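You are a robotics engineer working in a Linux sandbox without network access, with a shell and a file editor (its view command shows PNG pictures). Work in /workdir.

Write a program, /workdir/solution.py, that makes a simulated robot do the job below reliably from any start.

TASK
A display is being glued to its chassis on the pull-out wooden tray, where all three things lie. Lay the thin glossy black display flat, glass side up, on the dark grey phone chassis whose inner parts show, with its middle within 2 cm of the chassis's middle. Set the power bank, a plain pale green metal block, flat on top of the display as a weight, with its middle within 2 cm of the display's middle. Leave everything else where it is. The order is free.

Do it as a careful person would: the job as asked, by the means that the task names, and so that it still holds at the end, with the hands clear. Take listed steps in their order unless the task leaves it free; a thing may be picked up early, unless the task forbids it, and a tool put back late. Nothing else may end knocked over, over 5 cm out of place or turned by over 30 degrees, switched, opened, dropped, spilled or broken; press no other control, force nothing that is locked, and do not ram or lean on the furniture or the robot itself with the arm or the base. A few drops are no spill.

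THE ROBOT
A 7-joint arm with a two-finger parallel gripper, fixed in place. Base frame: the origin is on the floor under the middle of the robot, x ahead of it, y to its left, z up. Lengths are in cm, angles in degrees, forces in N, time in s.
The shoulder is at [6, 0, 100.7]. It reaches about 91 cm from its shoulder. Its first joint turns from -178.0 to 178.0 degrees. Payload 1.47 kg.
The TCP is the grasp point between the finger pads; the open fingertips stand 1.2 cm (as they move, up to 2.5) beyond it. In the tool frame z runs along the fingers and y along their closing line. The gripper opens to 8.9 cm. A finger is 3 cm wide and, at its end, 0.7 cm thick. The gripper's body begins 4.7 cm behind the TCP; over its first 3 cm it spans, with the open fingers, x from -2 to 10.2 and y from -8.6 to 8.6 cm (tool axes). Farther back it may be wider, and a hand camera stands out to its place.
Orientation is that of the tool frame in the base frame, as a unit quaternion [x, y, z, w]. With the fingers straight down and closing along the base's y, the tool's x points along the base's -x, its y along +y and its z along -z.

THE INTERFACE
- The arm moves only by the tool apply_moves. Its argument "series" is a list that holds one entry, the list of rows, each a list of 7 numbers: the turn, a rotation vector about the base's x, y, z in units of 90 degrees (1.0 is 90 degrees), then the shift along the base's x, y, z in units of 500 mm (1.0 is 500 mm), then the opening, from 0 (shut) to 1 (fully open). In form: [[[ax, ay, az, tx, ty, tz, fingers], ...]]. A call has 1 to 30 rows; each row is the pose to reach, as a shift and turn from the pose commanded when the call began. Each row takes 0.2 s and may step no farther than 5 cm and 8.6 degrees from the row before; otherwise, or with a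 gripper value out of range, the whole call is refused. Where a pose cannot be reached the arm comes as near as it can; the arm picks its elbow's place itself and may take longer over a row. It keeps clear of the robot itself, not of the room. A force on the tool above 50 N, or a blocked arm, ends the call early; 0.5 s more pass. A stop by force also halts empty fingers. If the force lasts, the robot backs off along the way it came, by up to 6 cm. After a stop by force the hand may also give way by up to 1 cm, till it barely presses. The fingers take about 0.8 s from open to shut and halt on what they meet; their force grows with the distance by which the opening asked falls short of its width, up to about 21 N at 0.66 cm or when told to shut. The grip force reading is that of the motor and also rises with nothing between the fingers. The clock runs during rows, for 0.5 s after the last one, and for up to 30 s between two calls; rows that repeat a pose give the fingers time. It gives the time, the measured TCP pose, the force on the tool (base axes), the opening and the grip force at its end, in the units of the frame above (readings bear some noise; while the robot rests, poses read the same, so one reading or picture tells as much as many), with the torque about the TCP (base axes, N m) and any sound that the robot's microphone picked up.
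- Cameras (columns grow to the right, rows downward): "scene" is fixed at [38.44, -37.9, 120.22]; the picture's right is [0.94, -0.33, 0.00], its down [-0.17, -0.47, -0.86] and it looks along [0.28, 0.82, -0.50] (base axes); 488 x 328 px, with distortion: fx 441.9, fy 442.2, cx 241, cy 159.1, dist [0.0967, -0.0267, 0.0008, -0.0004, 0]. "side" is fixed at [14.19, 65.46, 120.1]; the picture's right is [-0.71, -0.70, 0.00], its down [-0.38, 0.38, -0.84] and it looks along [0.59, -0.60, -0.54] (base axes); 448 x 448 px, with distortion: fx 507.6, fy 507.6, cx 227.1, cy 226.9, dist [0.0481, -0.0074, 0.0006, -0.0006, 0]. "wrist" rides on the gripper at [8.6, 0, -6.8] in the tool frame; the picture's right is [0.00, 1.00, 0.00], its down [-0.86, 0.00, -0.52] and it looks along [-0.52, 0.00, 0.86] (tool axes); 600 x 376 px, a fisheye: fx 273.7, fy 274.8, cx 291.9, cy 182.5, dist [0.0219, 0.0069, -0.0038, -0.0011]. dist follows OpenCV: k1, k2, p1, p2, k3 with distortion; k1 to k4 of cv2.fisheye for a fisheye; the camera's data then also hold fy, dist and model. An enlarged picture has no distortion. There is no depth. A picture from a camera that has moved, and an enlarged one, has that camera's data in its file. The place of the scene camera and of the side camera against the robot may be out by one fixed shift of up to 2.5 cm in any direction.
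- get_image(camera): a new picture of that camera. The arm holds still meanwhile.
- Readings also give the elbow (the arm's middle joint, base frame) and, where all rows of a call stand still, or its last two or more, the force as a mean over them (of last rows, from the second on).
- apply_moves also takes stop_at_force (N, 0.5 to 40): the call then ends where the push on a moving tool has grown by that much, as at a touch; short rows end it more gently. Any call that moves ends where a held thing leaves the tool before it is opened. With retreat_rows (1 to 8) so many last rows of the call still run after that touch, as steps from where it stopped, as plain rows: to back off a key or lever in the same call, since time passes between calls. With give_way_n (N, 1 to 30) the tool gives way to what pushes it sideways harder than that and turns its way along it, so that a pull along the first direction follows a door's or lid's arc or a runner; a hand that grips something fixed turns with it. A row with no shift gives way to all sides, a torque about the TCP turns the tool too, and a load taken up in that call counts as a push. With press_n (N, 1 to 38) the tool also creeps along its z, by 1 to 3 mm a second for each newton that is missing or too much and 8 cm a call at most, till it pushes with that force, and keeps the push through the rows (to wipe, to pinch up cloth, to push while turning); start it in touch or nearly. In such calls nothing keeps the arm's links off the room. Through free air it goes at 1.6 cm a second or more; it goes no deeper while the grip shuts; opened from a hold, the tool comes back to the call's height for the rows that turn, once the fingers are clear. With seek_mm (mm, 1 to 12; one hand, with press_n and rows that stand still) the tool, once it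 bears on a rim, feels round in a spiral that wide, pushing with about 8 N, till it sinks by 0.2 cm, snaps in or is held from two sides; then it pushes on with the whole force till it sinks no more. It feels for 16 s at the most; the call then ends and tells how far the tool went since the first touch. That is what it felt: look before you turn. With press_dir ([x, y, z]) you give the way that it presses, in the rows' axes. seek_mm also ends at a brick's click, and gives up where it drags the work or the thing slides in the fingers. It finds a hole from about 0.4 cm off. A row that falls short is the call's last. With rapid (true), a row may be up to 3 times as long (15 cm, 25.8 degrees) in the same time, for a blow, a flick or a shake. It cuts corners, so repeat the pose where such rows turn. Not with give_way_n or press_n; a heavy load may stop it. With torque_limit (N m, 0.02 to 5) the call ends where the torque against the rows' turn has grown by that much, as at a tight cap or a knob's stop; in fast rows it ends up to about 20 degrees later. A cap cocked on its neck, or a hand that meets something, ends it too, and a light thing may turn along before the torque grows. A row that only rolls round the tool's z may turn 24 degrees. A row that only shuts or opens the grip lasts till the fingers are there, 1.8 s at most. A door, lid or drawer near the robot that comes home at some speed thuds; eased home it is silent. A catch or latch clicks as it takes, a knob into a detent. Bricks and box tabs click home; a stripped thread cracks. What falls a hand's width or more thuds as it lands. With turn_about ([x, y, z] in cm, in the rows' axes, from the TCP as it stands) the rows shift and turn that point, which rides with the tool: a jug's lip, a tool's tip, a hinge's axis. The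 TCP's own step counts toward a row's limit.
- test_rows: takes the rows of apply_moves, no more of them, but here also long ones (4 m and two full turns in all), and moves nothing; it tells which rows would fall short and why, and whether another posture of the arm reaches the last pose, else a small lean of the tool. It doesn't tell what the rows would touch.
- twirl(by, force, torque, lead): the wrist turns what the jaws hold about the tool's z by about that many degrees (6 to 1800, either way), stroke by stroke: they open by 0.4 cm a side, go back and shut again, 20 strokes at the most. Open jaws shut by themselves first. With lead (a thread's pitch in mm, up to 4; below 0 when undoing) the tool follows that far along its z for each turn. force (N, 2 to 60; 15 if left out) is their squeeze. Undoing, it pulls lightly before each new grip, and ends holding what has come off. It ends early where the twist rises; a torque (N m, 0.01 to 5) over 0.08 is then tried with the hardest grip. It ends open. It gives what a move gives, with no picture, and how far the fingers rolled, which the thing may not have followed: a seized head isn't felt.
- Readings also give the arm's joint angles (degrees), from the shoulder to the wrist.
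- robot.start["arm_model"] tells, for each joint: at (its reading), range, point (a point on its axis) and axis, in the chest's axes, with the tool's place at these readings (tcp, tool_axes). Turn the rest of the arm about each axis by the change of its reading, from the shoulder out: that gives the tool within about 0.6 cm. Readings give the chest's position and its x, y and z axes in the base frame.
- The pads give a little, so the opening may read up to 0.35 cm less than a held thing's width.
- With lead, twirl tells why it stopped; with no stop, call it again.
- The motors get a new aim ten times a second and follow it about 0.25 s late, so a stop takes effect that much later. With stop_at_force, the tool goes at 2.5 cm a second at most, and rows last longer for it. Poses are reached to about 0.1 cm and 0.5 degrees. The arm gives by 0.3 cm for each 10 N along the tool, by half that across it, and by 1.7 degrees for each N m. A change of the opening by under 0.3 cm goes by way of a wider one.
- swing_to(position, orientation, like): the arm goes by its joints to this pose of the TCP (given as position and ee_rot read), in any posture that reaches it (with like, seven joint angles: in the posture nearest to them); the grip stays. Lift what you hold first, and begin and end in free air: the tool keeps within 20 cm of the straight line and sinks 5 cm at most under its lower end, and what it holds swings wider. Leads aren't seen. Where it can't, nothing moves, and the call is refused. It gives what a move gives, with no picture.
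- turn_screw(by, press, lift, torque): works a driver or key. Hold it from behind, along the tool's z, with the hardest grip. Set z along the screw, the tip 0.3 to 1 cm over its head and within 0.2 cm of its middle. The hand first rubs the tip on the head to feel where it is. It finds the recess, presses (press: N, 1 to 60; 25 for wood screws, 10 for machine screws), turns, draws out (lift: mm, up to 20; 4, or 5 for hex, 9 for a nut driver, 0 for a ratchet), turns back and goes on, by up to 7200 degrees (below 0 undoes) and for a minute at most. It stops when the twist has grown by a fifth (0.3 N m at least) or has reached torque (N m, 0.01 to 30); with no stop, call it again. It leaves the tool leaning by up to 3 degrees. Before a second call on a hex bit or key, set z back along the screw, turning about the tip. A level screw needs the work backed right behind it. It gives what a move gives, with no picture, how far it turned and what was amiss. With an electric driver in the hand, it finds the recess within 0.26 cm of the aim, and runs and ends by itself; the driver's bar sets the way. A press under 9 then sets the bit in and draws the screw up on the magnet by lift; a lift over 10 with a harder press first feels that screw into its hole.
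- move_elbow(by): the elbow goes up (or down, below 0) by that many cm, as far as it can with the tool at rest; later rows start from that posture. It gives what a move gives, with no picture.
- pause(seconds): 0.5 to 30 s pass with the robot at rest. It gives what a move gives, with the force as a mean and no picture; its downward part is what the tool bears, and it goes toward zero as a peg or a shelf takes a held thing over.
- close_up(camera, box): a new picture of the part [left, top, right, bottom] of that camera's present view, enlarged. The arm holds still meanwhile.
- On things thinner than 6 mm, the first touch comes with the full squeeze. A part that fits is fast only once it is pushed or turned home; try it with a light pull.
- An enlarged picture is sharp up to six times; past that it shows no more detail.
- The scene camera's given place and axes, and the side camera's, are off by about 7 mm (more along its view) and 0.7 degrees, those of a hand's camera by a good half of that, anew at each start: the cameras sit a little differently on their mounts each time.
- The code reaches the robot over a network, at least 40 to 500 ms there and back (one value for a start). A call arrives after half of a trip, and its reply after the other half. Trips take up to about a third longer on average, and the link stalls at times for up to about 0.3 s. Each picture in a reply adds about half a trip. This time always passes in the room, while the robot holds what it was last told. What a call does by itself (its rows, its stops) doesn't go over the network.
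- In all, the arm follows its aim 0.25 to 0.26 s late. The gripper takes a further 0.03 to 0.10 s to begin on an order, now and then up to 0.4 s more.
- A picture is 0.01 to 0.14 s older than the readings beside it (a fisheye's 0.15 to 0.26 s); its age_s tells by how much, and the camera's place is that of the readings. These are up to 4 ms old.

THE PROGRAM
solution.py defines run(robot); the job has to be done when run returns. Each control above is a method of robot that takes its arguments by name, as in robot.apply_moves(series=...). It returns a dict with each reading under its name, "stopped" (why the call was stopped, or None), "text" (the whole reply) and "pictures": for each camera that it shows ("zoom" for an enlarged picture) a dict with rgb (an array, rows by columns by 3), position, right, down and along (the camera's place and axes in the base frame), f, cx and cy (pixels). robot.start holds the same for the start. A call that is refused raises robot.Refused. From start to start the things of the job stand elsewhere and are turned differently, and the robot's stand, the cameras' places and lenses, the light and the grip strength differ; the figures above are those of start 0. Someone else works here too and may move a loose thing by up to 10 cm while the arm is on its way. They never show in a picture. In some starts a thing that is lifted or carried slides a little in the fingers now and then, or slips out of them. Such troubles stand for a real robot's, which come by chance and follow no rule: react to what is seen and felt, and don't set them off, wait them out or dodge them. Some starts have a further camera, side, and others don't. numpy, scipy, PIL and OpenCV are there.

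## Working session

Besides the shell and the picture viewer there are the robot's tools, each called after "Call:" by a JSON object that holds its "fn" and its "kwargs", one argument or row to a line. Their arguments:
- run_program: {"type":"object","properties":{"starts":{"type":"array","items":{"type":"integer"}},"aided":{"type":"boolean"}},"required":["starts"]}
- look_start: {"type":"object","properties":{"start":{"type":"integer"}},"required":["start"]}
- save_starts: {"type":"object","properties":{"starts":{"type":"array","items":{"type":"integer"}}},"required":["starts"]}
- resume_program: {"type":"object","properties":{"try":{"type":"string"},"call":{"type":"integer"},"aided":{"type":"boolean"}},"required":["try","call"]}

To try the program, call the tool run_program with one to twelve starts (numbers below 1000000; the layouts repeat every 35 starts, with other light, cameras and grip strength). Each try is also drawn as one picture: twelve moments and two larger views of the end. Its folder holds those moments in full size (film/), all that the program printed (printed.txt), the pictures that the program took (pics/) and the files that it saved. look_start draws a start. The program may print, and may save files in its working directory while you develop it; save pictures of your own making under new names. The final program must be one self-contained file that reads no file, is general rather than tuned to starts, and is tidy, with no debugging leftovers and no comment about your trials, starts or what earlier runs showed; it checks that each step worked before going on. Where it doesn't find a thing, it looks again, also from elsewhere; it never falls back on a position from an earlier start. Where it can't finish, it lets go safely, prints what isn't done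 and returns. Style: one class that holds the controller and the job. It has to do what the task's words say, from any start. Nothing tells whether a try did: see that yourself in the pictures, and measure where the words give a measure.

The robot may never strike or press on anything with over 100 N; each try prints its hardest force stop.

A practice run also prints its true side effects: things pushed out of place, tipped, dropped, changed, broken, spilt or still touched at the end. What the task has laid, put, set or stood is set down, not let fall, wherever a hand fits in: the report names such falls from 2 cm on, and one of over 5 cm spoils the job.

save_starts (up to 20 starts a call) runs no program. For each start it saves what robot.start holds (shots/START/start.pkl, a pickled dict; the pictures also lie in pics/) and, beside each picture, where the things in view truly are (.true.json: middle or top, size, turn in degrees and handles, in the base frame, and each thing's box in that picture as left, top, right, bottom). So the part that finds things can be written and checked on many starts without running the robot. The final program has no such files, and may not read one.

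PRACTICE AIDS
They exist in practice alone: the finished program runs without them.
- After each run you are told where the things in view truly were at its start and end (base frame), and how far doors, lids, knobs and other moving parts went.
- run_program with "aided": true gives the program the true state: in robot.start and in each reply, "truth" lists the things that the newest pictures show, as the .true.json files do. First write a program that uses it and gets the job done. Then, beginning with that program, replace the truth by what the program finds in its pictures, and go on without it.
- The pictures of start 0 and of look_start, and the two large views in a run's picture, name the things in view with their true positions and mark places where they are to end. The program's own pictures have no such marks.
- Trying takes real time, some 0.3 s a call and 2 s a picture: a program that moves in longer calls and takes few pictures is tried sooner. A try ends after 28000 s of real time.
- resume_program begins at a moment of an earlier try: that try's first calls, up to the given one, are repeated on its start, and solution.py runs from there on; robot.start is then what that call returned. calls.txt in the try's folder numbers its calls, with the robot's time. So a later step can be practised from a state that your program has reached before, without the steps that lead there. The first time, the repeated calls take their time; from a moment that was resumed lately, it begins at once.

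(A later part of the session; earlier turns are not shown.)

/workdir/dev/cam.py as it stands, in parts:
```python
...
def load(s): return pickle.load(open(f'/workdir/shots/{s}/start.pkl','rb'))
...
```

View /workdir/dev/ov.png

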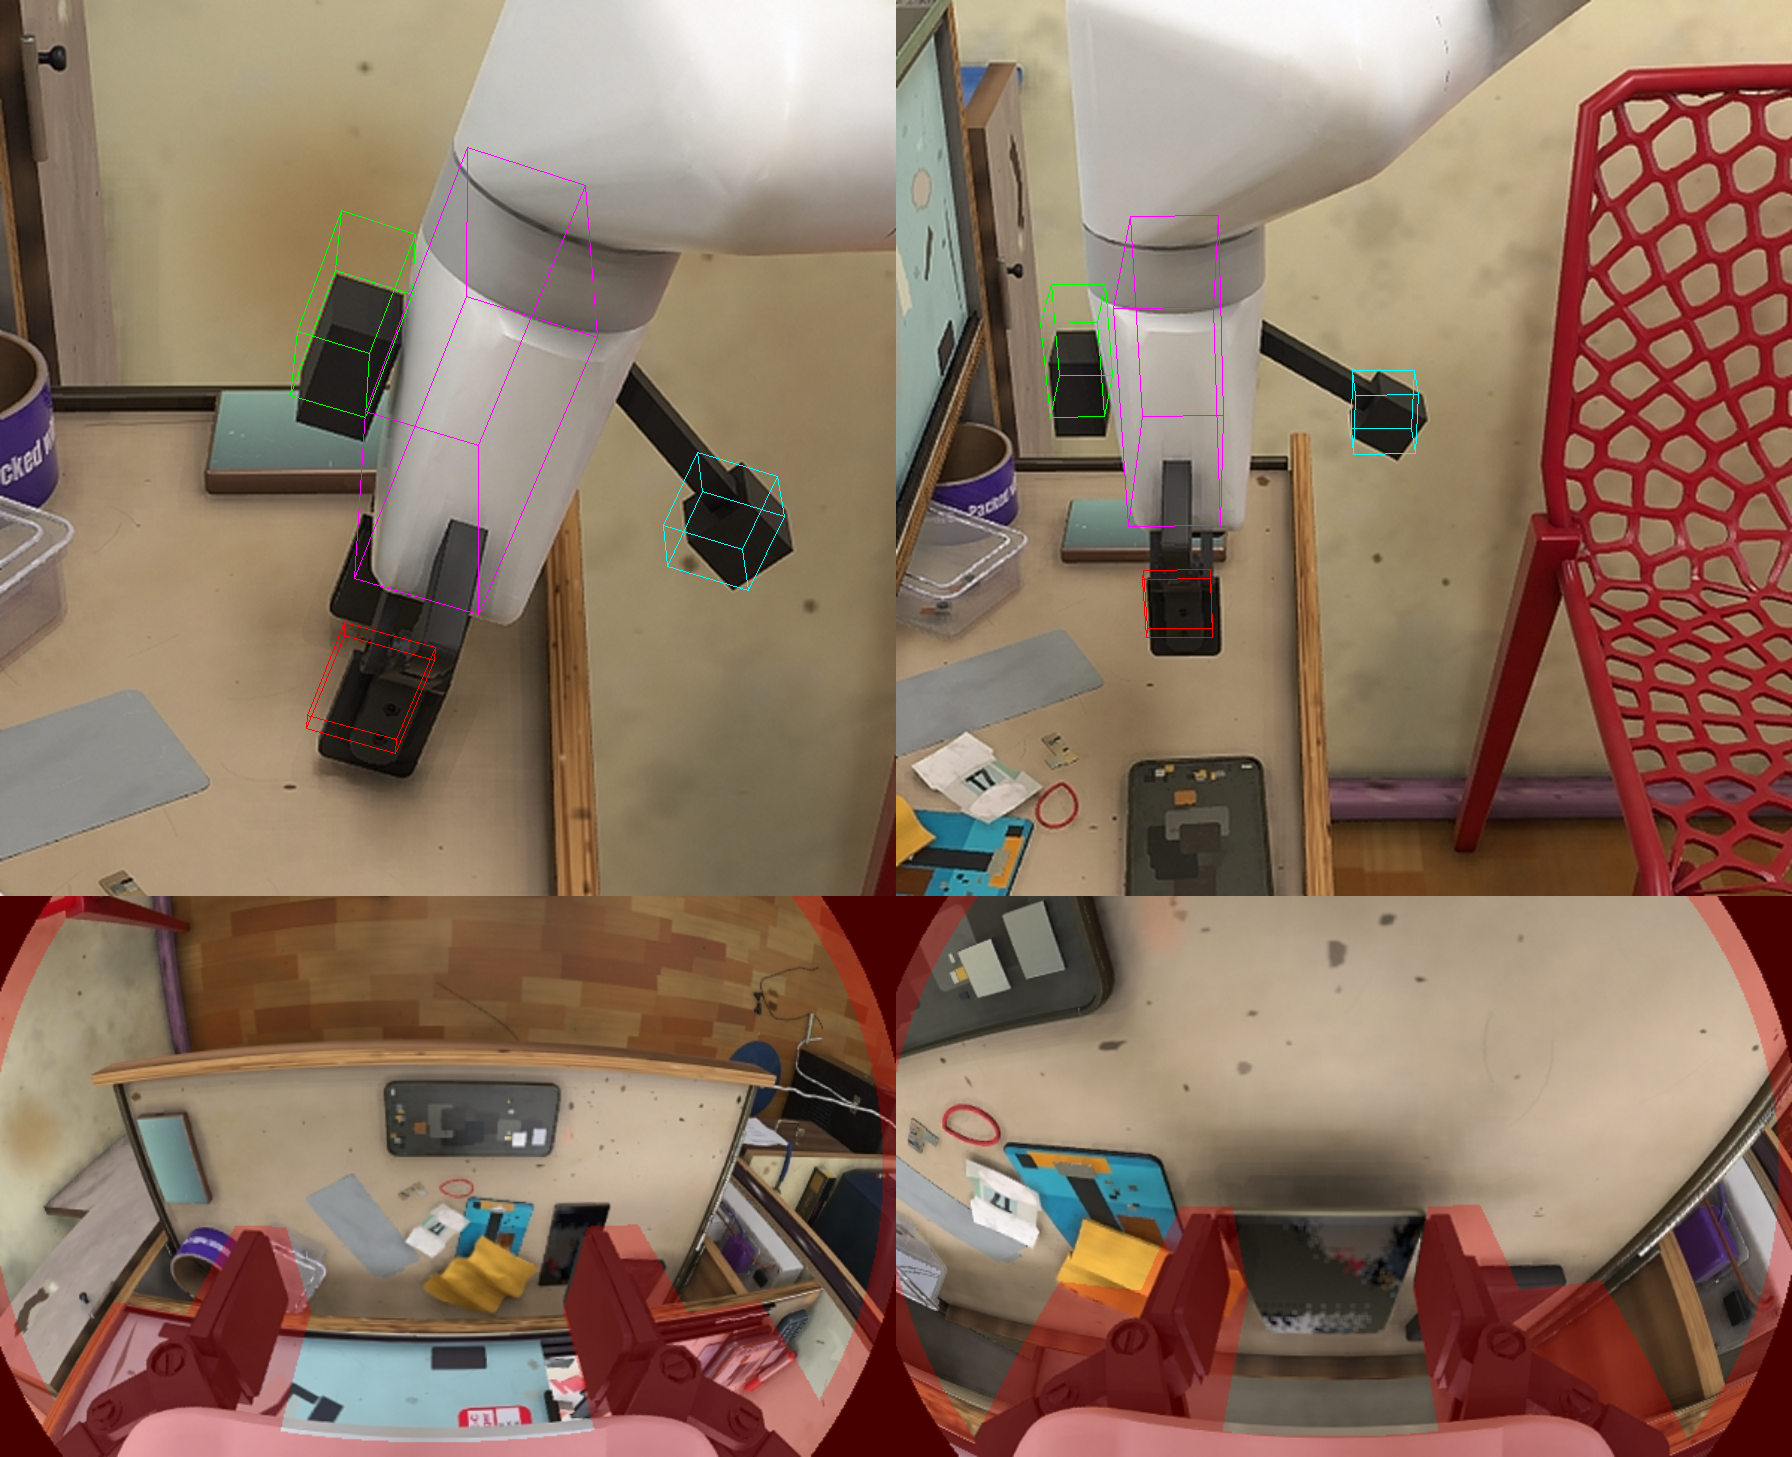

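```bash
cd /workdir; ls; ls dev runs shots | head -100; cat dev/cam.py; cat dev/explore_base.py; cat dev/mont.py
```

```text
dev
pics
runs
shots
solution.py
start0
dev:
cam.py
explore_base.py
m.png
m_scene.png
m_side.png
m_wrist.png
mont.py
ov.png
ov.py
ov2.py
summ.py
summ2.py

runs:
002_start0
003_start0
004_start14
004_start6
005_start2

shots:
0
1
10
11
12
13
14
15
16
17
18
19
2
3
4
5
6
7
8
9
import numpy as np, cv2, pickle, json
def project(p, P):
    d=np.asarray(P,float)-np.asarray(p['position'])
    x=d@np.asarray(p['right']); y=d@np.asarray(p['down']); z=d@np.asarray(p['along'])
    k=p.get('dist'); fy=p.get('fy',p['f'])
    if p.get('model')=='fisheye':
        r=np.hypot(x,y); t=np.arctan2(r,z); t2=t*t
        s=t*(1+t2*(k[0]+t2*(k[1]+t2*(k[2]+t2*k[3]))))/np.maximum(r,1e-9)
        a,b=x*s,y*s
    else:
        z=np.where(z>1e-3,z,np.nan)
        a,b=x/z,y/z
        if k is not None:
            r2=a*a+b*b; s=1+r2*(k[0]+r2*(k[1]+r2*k[4]))
            a,b=a*s+2*k[2]*a*b+k[3]*(r2+2*a*a), b*s+k[2]*(r2+2*b*b)+2*k[3]*a*b
    return np.stack([p['f']*a+p['cx'],fy*b+p['cy']],-1)
def ray(p,uv):
    uv=np.asarray(uv,float).reshape(-1,1,2)
    K=np.array([[p['f'],0,p['cx']],[0,p.get('fy',p['f']),p['cy']],[0,0,1]])
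    if p.get('model')=='fisheye': n=cv2.fisheye.undistortPoints(uv,K,np.array(p['dist'],float))
    else: n=cv2.undistortPoints(uv,K,np.array(p.get('dist',[0,0,0,0,0]),float))
    n=n.reshape(-1,2)
    d=n[:,:1]*np.asarray(p['right'])+n[:,1:]*np.asarray(p['down'])+np.asarray(p['along'])
    return d/np.linalg.norm(d,axis=1,keepdims=True)
U=np.array([1,1,0])/2**.5; V=np.array([-1,1,0])/2**.5; Z=np.array([0,0,1.])
def load(s): return pickle.load(open(f'/workdir/shots/{s}/start.pkl','rb'))
def truth(s):
    th={}
    for c in load(s)['pictures']:
        for t in json.load(open(f'/workdir/shots/{s}/pics/000_{c}.true.json'))['things']: th[t['name']]=t
    return th
import numpy as np, pickle
from scipy.spatial.transform import Rotation as Rot
U=np.array([1,1,0])/2**.5; V=np.array([-1,1,0])/2**.5; Z=np.array([0,0,1.])
def frame(yaw=45,pitch=0,roll=0):
    # camera side points to -heading; pitch>0 swings the fingertips toward the heading
    return Rot.from_euler('z',yaw,degrees=True)*Rot.from_euler('y',-pitch,degrees=True)*Rot.from_euler('x',roll,degrees=True)*Rot.from_quat([0,1,0,0])
class X:
    def __init__(s,robot):
        s.r=robot; s.s=robot.start; s.g=1.0; s.log=[]
        s.th={t['name']:t for t in robot.start.get('truth',[])}
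    @property
    def p(s): return np.array(s.s['position'])
    @property
    def R(s): return Rot.from_quat(s.s['ee_rot'])
    def rows(s,p,R,g,step=4.0):
        d=np.array(p)-s.p; w=(R*s.R.inv()).as_rotvec(degrees=True)
        n=int(max(1,np.ceil(np.linalg.norm(d)/step),np.ceil(np.linalg.norm(w)/7)))
        return [list(w*k/n/90)+list(d*k/n/50)+[g] for k in range(1,n+1)]
    def go(s,p=None,R=None,g=None,step=4.0,hold=0,tag='',**kw):
        p=s.p if p is None else p; R=s.R if R is None else R
        s.g=s.g if g is None else g
        rows=s.rows(p,R,s.g,step); rows+= [rows[-1]]*hold
        s.s=s.r.apply_moves(series=[rows[:30]],**kw)
        k=s.s
        print(tag,'t',k['time_s'],'pos',k['position'],'err',np.round(s.p-p,2),round(np.degrees((R*s.R.inv()).magnitude()),1),'F',k['wrist_force'],'M',k['moment'],'op',k['opening'],k['finger_force'],'J',k['joint angles'],k['stopped'],list(k.get('pictures',{})))
        return k
    def snap(s,cam='wrist',tag=''):
        k=s.r.get_image(camera=cam); s.log.append((tag,k['pictures'][cam],k.get('truth'),s.s['position'],s.s['ee_rot'],s.s['opening'])); return k
    def zoom(s,cam,box,tag=''):
        k=s.r.close_up(camera=cam,box=[int(b) for b in box]); s.log.append((tag,k['pictures']['zoom'],k.get('truth'),s.s['position'],s.s['ee_rot'],s.s['opening'])); return k
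    def save(s): pickle.dump(s.log,open('log.pkl','wb'))
import sys
from PIL import Image, ImageDraw
out=sys.argv[1]; n=int(sys.argv[2]); sc=float(sys.argv[3]); fs=sys.argv[4:]
ims=[Image.open(f).convert('RGB') for f in fs]
ims=[i.resize((int(i.width*sc),int(i.height*sc)),Image.BICUBIC) for i in ims]
W=max(i.width for i in ims);H=max(i.height for i in ims)
M=Image.new('RGB',(W*n,H*((len(ims)+n-1)//n)))
for k,i in enumerate(ims):
    ImageDraw.Draw(i).text((3,3),'/'.join(fs[k].split('/')[-3:]).replace('pics/',''),fill=(255,255,0))
    M.paste(i,((k%n)*W,(k//n)*H))
M.save(out)
```

```bash
cd /workdir; cat solution.py; ls runs/*; cat shots/0/pics/*wrist.true.json | head -80
```

```text
import numpy as np, pickle
from scipy.spatial.transform import Rotation as Rot
U=np.array([1,1,0])/2**.5; V=np.array([-1,1,0])/2**.5; Z=np.array([0,0,1.])
def frame(yaw=45,pitch=0,roll=0):
    # camera side points to -heading; pitch>0 swings the fingertips toward the heading
    return Rot.from_euler('z',yaw,degrees=True)*Rot.from_euler('y',-pitch,degrees=True)*Rot.from_euler('x',roll,degrees=True)*Rot.from_quat([0,1,0,0])
class X:
    def __init__(s,robot):
        s.r=robot; s.s=robot.start; s.g=1.0; s.log=[]
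        s.th={t['name']:t for t in robot.start.get('truth',[])}
    @property
    def p(s): return np.array(s.s['position'])
    @property
    def R(s): return Rot.from_quat(s.s['ee_rot'])
    def rows(s,p,R,g,step=4.0):
        d=np.array(p)-s.p; w=(R*s.R.inv()).as_rotvec(degrees=True)
        n=int(max(1,np.ceil(np.linalg.norm(d)/step),np.ceil(np.linalg.norm(w)/7)))
        return [list(w*k/n/90)+list(d*k/n/50)+[g] for k in range(1,n+1)]
    def go(s,p=None,R=None,g=None,step=4.0,hold=0,tag='',**kw):
        p=s.p if p is None else p; R=s.R if R is None else R
        s.g=s.g if g is None else g
        rows=s.rows(p,R,s.g,step); rows+= [rows[-1]]*hold
        s.s=s.r.apply_moves(series=[rows[:30]],**kw)
        k=s.s
        print(tag,'t',k['time_s'],'pos',k['position'],'err',np.round(s.p-p,2),round(np.degrees((R*s.R.inv()).magnitude()),1),'F',k['wrist_force'],'M',k['moment'],'op',k['opening'],k['finger_force'],'J',k['joint angles'],k['stopped'],list(k.get('pictures',{})))
        return k
    def snap(s,cam='wrist',tag=''):
        k=s.r.get_image(camera=cam); s.log.append((tag,k['pictures'][cam],k.get('truth'),s.s['position'],s.s['ee_rot'],s.s['opening'])); return k
    def zoom(s,cam,box,tag=''):
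        k=s.r.close_up(camera=cam,box=[int(b) for b in box]); s.log.append((tag,k['pictures']['zoom'],k.get('truth'),s.s['position'],s.s['ee_rot'],s.s['opening'])); return k
    def save(s): pickle.dump(s.log,open('log.pkl','wb'))
def run(robot):
    x=X(robot)
    def see(tag,cam='wrist'):
        k=x.snap(cam,tag)
        for t in k['truth']:
            x.th[t['name']]=t
            if t['name'] in('old display','dark phone chassis','pull-out tray'): print('      ',tag,t['name'],t['centre'],t.get('yaw'),t.get('tilt'),t.get('foot_top_z'),t.get('now'))
    h=np.array(x.th['pull-out tray']['handles'][0]); h[2]=0
    P=lambda u,v,z:h+U*u+V*v+Z*z
    uv=lambda: print('    uvz',round((x.p-h)@U,2),round((x.p-h)@V,2),x.p[2])
    x.s=robot.swing_to(position=list(P(0,0,92)),orientation=list(frame(45,0).as_quat()),like=[25,10,0,120,0,50,160])
    R=frame(45,0)
    x.go(P(5,-10,73),R,g=0,hold=2); x.go(P(5,-10,70),R)
    x.go(P(0,-10,70),R,step=0.2,stop_at_force=3,tag='lip inner (tcp-1.5)'); uv()
    x.go(P(6,-10,73),R); x.go(P(6,26,73),R); x.go(P(6,26,69.7),R)
    x.go(P(6,32,69.7),R,step=0.25,stop_at_force=3,tag='rail inner (tcp+.7)'); uv()
    x.go(P(6,26,74),R); x.go(P(6,20,80),R)
    x.zoom('side',[100,50,400,350]); x.zoom('scene',[50,0,300,250])
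    for z in (72,):
        x.go(P(11,15,z),R); x.go(P(17,15,z),R,step=0.25,stop_at_force=3,tag=f'vertical to counter z{z}'); uv(); x.snap('side'); x.snap('scene')
        x.go(P(8,15,z),R)
    for pitch,z in ((20,70.5),(33,70.7),(33,77.5),(33,79.5)):
        R=frame(45,pitch)
        x.go(P(10,15,z+1),R);x.go(P(15,15,z),R); x.go(P(22,15,z),R,step=0.25,stop_at_force=3,tag=f'pitch {pitch} to counter z{z}'); uv(); x.snap('side'); x.snap('scene')
        x.go(P(10,15,z+1),R)
    # drag the display
    R=frame(45,0)
    x.go(P(8,19,76),R,g=0.35,hold=2); see('before')
    c=np.array(x.th['old display']['centre']); c[2]=70.5
    c-=U*max(0,(c-h)@U-12)
    x.go(c,R); x.go(c-Z*1.5,R,step=0.1,stop_at_force=2.5,tag='on display')
    x.go(x.p+V*4,R,step=0.4,press_n=4,tag='drag +v'); see('dragged')
    x.go(x.p-U*4,R,step=0.4,press_n=4,tag='drag -u'); see('dragged')
    x.go(x.p+U*3,R,step=0.4,press_n=4,tag='drag +u'); see('dragged')
    x.go(x.p+Z*8,R); see('end')
    print(robot.test_rows(series=[[[0,0,0,0.8,0,0,1]]]))
    x.save()
runs/002_start0:
calls.txt
film
film.png
log.pkl
pics
printed.txt
solution.py

runs/003_start0:
calls.txt
film
film.png
log.pkl
pics
printed.txt
solution.py

runs/004_start14:
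calls.txt
film
film.png
log.pkl
pics
printed.txt
solution.py

runs/004_start6:
calls.txt
film
film.png
log.pkl
pics
printed.txt
solution.py

runs/005_start2:
calls.txt
film
film.png
log.pkl
pics
printed.txt
solution.py
{"time_s": 0.0, "things": [{"name": "old display", "centre": [59.1, 46.1, 67.1], "size": [6.2, 12.0, 0.3], "yaw": -45.0, "tilt": 0, "foot_top_z": [67.0, 67.3], "box": [439, 188, 496, 254]}, {"name": "dark phone chassis", "centre": [54.8, 29.9, 67.3], "size": [6.8, 14.8, 0.7], "yaw": 48.0, "tilt": 0, "foot_top_z": [67.0, 67.7], "box": [327, 147, 437, 247]}, {"name": "power bank", "centre": [81.0, 7.0, 67.5], "size": [6.2, 10.4, 1.1], "yaw": -45.0, "tilt": 0, "foot_top_z": [67.0, 68.1], "box": [203, 294, 266, 332]}, {"name": "rubber band", "centre": [63.2, 31.9, 67.1], "corners": [[64.3, 31.3, 67.1], [62.7, 33.2, 67.1], [61.9, 32.5, 67.1], [63.9, 30.7, 67.1]], "top_z": 67.1, "box": [375, 240, 390, 254]}, {"name": "metal bracket", "centre": [66.6, 29.4, 67.1], "size": [1.6, 2.6, 0.1], "yaw": -100.0, "tilt": 0, "foot_top_z": [67.0, 67.1], "box": [357, 256, 371, 268]}, {"name": "small parts bag", "centre": [68.1, 34.2, 67.3], "corners": [[70.9, 36.3, 67.6], [64.8, 35.6, 67.4], [65.2, 32.0, 67.4], [71.3, 32.8, 67.6]], "top_z": 67.6}, {"name": "stickered sliding door", "centre": [79.2, 28.9, 88.0], "handles": [[64.2, 42.8, 85.3]], "moves": "slides", "axis": [-0.71, 0.71, 0.0], "now": 0.0, "shut_open": [27.0, 0.0], "box": [360, 295, 505, 367]}, {"name": "inner sliding door", "centre": [79.9, 30.3, 88.0], "handles": [[64.6, 44.6, 85.3]], "moves": "slides", "axis": [-0.71, 0.71, 0.0], "now": 0.0, "shut_open": [36.0, 0.0], "box": [424, 271, 588, 469]}, {"name": "display backing plate", "centre": [73.6, 29.1, 67.0], "size": [6.2, 12.8, 0.1], "yaw": -15.0, "tilt": 0, "foot_top_z":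 [67.0, 67.1], "box": [316, 271, 386, 306]}, {"name": "new display", "centre": [66.9, 40.6, 67.1], "size": [6.8, 14.8, 0.2], "yaw": -52.0, "tilt": 0, "foot_top_z": [67.0, 67.2], "box": [408, 223, 447, 256]}, {"name": "pull-out tray", "centre": [70.2, 35.9, 66.3], "handles": [[55.6, 21.0, 67.6]], "moves": "slides", "axis": [-0.71, -0.71, 0.0], "now": 20.0, "shut_open": [0.0, 20.0], "box": [196, 4, 544, 357]}, {"name": "flex connector", "centre": [65.7, 48.6, 78.1], "size": [1.6, 3.4, 0.1], "yaw": 35.0, "tilt": 0, "foot_top_z": [78.0, 78.1], "box": [487, 292, 507, 308]}, {"name": "yellow cleaning cloth", "centre": [69.5, 42.6, 67.9], "corners": [[73.6, 47.5, 67.3], [64.1, 46.4, 67.4], [65.3, 37.8, 67.5], [75.0, 38.8, 67.6]], "top_z": 69.0, "box": [416, 246, 463, 289]}, {"name": "camera module", "centre": [80.9, 26.3, 67.6], "size": [0.9, 0.9, 0.4], "yaw": -45.0, "tilt": 0, "foot_top_z": [67.4, 67.8]}, {"name": "clear box lid", "centre": [83.6, 25.6, 70.6], "size": [7.8, 10.8, 0.3], "yaw": -76.0, "tilt": 0, "foot_top_z": [70.4, 70.7], "box": [306, 318, 356, 350]}, {"name": "red opening pick", "centre": [67.3, 53.8, 78.0], "size": [3.1, 5.4, 0.1], "yaw": -8.0, "tilt": 0, "foot_top_z": [78.0, 78.1], "box": [500, 291, 530, 309]}]}
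```

```bash
cd /workdir; ls start0/pics runs/00*/pics; python dev/mont.py dev/m.png 2 1.0 start0/pics/000_scene.png start0/pics/000_side.png start0/pics/000_wrist.png runs/004_start14/pics/$(ls runs/004_start14/pics | grep wrist.png | sed -n 2p); cat dev/ov2.py; cat dev/summ2.py
```

```text
runs/002_start0/pics:
000_scene.json
000_scene.png
000_side.json
000_side.png
000_wrist.json
000_wrist.png
002_wrist.json
002_wrist.png
004_wrist.json
004_wrist.png
005_zoom.json
005_zoom.png
008_wrist.json
008_wrist.png
022_wrist.json
022_wrist.png
034_wrist.json
034_wrist.png
042_wrist.json
042_wrist.png
044_wrist.json
044_wrist.png
046_wrist.json
046_wrist.png
049_wrist.json
049_wrist.png

runs/003_start0/pics:
000_scene.json
000_scene.png
000_side.json
000_side.png
000_wrist.json
000_wrist.png
003_wrist.json
003_wrist.png
046_zoom.json
046_zoom.png
049_wrist.json
049_wrist.png
052_wrist.json
052_wrist.png
053_zoom.json
053_zoom.png
054_zoom.json
054_zoom.png
058_zoom.json
058_zoom.png
060_wrist.json
060_wrist.png
063_zoom.json
063_zoom.png
065_zoom.json
065_zoom.png
066_side.json
066_side.png
067_wrist.json
067_wrist.png

runs/004_start14/pics:
000_scene.json
000_scene.png
000_side.json
000_side.png
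000_wrist.json
000_wrist.png
003_wrist.json
003_wrist.png
005_wrist.json
005_wrist.png
008_wrist.json
008_wrist.png
014_wrist.json
014_wrist.png
016_wrist.json
016_wrist.png
020_wrist.json
020_wrist.png
022_wrist.json
022_wrist.png
024_side.json
024_side.png
027_wrist.json
027_wrist.png
031_wrist.json
031_wrist.png
034_wrist.json
034_wrist.png
036_wrist.json
036_wrist.png
039_wrist.json
039_wrist.png
045_wrist.json
045_wrist.png
047_wrist.json
047_wrist.png
051_wrist.json
051_wrist.png
053_wrist.json
053_wrist.png
055_side.json
055_side.png
058_wrist.json
058_wrist.png
062_wrist.json
062_wrist.png
065_wrist.json
065_wrist.png

runs/004_start6/pics:
000_scene.json
000_scene.png
000_side.json
000_side.png
000_wrist.json
000_wrist.png
003_wrist.json
003_wrist.png
005_wrist.json
005_wrist.png
008_wrist.json
008_wrist.png
014_wrist.json
014_wrist.png
016_wrist.json
016_wrist.png
020_wrist.json
020_wrist.png
023_wrist.json
023_wrist.png
024_side.json
024_side.png
028_wrist.json
028_wrist.png
031_wrist.json
031_wrist.png
034_wrist.json
034_wrist.png
036_wrist.json
036_wrist.png
039_wrist.json
039_wrist.png
045_wrist.json
045_wrist.png
047_wrist.json
047_wrist.png
051_wrist.json
051_wrist.png
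054_wrist.json
054_wrist.png
055_side.json
055_side.png
059_wrist.json
059_wrist.png
062_wrist.json
062_wrist.png
065_wrist.json
065_wrist.png

runs/005_start2/pics:
000_scene.json
000_scene.png
000_side.json
000_side.png
000_wrist.json
000_wrist.png
014_zoom.json
014_zoom.png
015_zoom.json
015_zoom.png
019_side.json
019_side.png
020_scene.json
020_scene.png
026_side.json
026_side.png
027_scene.json
027_scene.png
033_side.json
033_side.png
034_scene.json
034_scene.png
040_side.json
040_side.png
041_scene.json
041_scene.png
047_side.json
047_side.png
048_scene.json
048_scene.png
051_wrist.json
051_wrist.png
056_wrist.json
056_wrist.png
058_wrist.json
058_wrist.png
061_wrist.json
061_wrist.png
063_wrist.json
063_wrist.png

start0/pics:
000_scene.json
000_scene.png
000_side.json
000_side.png
000_wrist.json
000_wrist.png
from cam import *
from PIL import Image
from scipy.spatial.transform import Rotation as Rot
import itertools
log=pickle.load(open('../runs/003_start0/log.pkl','rb'))
out=[]
for tag,p,tr,pos,q,op in log:
    if 'dist' not in p and abs(p['position'][0]-14.19)<1:
        R=Rot.from_quat(q); S=2
        im=cv2.resize(p['rgb'],None,fx=S,fy=S,interpolation=cv2.INTER_CUBIC)
        def box(x,y,z,col):
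            C=np.array(list(itertools.product(x,y,z)),float); Q=(project(p,np.array(pos)+R.apply(C))+.5)*S
            for i,j in itertools.combinations(range(8),2):
                if (C[i]!=C[j]).sum()==1: cv2.line(im,tuple(Q[i].astype(int)),tuple(Q[j].astype(int)),col,1)
        e=np.interp(op,[6.86,8.89],[1.89,1.23])
        box((-1.5,1.5),(op/2,op/2+.7),(-2,e),(255,0,0))
        box((-5.4,-3),(-2,2),(-13,-8.5),(0,255,0))
        box((8,10.8),(-1.2,1.2),(-9,-6),(0,255,255))
        box((-2,2),(-5,5),(-15,-4.7),(255,0,255))
        out.append(im)
ims=[]
log=pickle.load(open('../runs/004_start14/log.pkl','rb'))
def blocked(o,d,lo,hi):
    t1=(lo-o)/d;t2=(hi-o)/d
    return np.minimum(t1,t2).max(-1)<np.maximum(t1,t2).min(-1)
for i in (0,4):
    tag,p,tr,pos,q,op=log[i]; R=Rot.from_quat(q)
    yy,xx=np.mgrid[:376,:600]; d=R.inv().apply(ray(p,np.stack([xx,yy],-1))); o=R.inv().apply(p['position']-pos)
    e=np.interp(op,[6.2,6.86,8.89],[2.07,1.89,1.23]); m=np.zeros(len(d),bool)
    for s in(1,-1):
        for lo,hi in (((-1.8,op/2-.3,-3),(1.8,op/2+1.3,e+.3)),((-1.5,op/2,-6),(1.5,op/2+4,e-2.8))):
            a=np.array(lo)*[1,s,1];b=np.array(hi)*[1,s,1]; m|=blocked(o,d,np.minimum(a,b),np.maximum(a,b))
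    m|=blocked(o,d,np.array([-3,-6,-15]),np.array([2.4,6,-4.4]))
    m|=np.degrees(np.arccos(ray(p,np.stack([xx,yy],-1))@p['along']))>61
    im=p['rgb'].copy(); m=m.reshape(376,600); im[m]=im[m]*.7+np.array([70,0,0]); ims.append(cv2.resize(im,(896,561)))
Image.fromarray(np.vstack([np.hstack(out),np.hstack(ims)])).save('ov.png')
import pickle, json, sys, glob, numpy as np
U=np.array([1,1])/2**.5; V=np.array([-1,1])/2**.5
for s in sorted(int(p.split('/')[1]) for p in glob.glob('shots/*/start.pkl')):
    d=pickle.load(open(f'shots/{s}/start.pkl','rb'))
    th={}
    for c in d['pictures']:
        for t in json.load(open(f'shots/{s}/pics/000_{c}.true.json'))['things']:
            th[t['name']]=t
    uv=lambda p:np.array([np.dot(p[:2],U),np.dot(p[:2],V)])
    r=lambda p:np.hypot(p[0]-6,p[1])
    if 'pull-out tray' in th: o=uv(th['pull-out tray']['handles'][0]); tag=' '
    else: o=uv(th['dark phone chassis']['centre'])-[5.8,3.5]; tag='?'
    print(s,tag,'lip',o.round(1),'tcp',(uv(d['position'])-o).round(1),d['position'][2],*[f"{n[:9]} {(uv(th[n]['centre'])-o).round(1)} r={r(th[n]['centre']):.0f}" for n in ['old display','dark phone chassis','power bank']], (uv(th['stickered sliding door']['centre'])-o).round(1) if 'stickered sliding door' in th else '')
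    if s in(0,2,3): 
        for n,t in th.items(): print('      ',n,(uv(t['centre'])-o).round(1),t['centre'][2],t.get('size'))
```

View /workdir/dev/m.png

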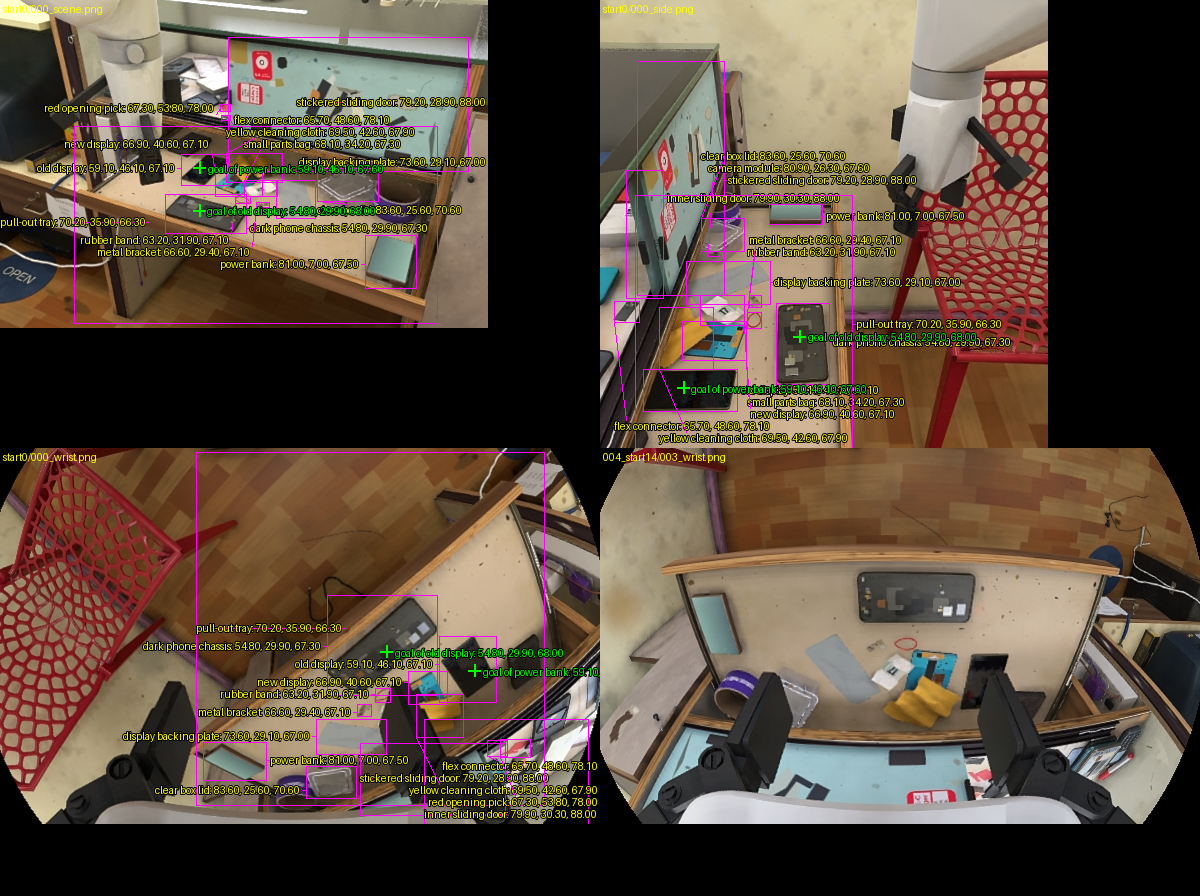

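```bash
cd /workdir; python dev/mont.py dev/m.png 3 1.0 runs/004_start14/pics/0{05,08,22,34,36,39,53,62}_wrist.png runs/004_start6/pics/0{34,62,65}_wrist.png runs/005_start2/pics/051_wrist.png; python - <<'E'
import pickle
d=pickle.load(open('shots/0/start.pkl','rb'))
import pprint; pprint.pprint(d['arm_model'],width=200)
E
tail -5 runs/005_start2/printed.txt | cut -c1-900
```

```text
{'at': [24.86, -3.52, 0.32, 135.3, 0.02, 48.22, -154.86],
 'axis': [[0.0, 0.0, 1.0], [-0.4203, 0.9074, 0.0], [-0.0557, -0.0258, 0.9981], [-0.4254, 0.905, -0.0003], [0.675, 0.317, -0.6663], [-0.4252, 0.9051, 0.0], [0.0001, 0.0, -1.0]],
 'point': [[6.0, 0.0, 0.0], [6.0, 0.0, 0.0], [4.37, -0.76, 29.24], [9.11, 1.47, 29.57], [36.9, 14.53, 12.53], [36.9, 14.53, 12.53], [43.78, 17.76, 2.83]],
 'range': [[-175.0, 175.0], [-116.0, 118.0], [-175.0, 175.0], [-3.0, 181.0], [-175.0, 175.0], [-95.0, 178.0], [-175.0, 175.0]],
 'slides': [False, False, False, False, False, False, False],
 'tcp': [43.78, 17.76, -12.15],
 'tool_axes': [[-1.0, -0.0004, -0.0001], [-0.0004, 1.0, 0.0], [0.0001, 0.0, -1.0]]}
 t 88.8 pos [43.26, 43.41, 80.1] err [-0.09  0.08  0.05] 0.1 F [-0.1, 0.1, 1.0] M [-0.01, -0.01, 0.0] op 3.08 0.0 J [36.1, 81.7, 73.9, 33.9, 108.1, -88.2, 23.4] None []
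       end old display [49.1, 48.9, 67.1] -45.0 0 [67.0, 67.3] None
       end dark phone chassis [53.7, 31.1, 67.3] 45.0 0 [67.0, 67.7] None
       end pull-out tray [66.6, 39.4, 66.3] None None None 20.0
{'stopped': None, 'text': 'would fall short: row 1 (row 1: the arm is stretched; short by 39.7 cm and 0.0 degrees; no clear posture reaches the last pose from here)', 'would fall short': 'row 1 (row 1: the arm is stretched; short by 39.7 cm and 0.0 degrees; no clear posture reaches the last pose from here)', 'truth': [{'name': 'old display', 'centre': [49.1, 48.9, 67.1], 'size': [6.2, 12.0, 0.3], 'yaw': -45.0, 'tilt': 0, 'foot_top_z': [67.0, 67.3]}, {'name': 'dark phone chassis', 'centre': [53.7, 31.1, 67.3], 'size': [6.8, 14.8, 0.7], 'yaw': 45.0, 'tilt': 0, 'foot_top_z': [67.0, 67.7]}, {'name': 'power bank', 'centre': [71.5, 18.3, 67.5], 'size': [6.2, 10.4, 1.1], 'yaw': -45.0, 'tilt': 0, 'foot_top_z': [67.0, 68.1]}, {'name': 'flex connector', 'centre': [62.2, 52.1, 78.1], 'size': [1.6, 3.4, 0.1], 'yaw': 35.0, 'tilt': 0, 'foot_top_z': [78.0, 78.1]}, {'name': 'rubber band', 'centre': [59.
```

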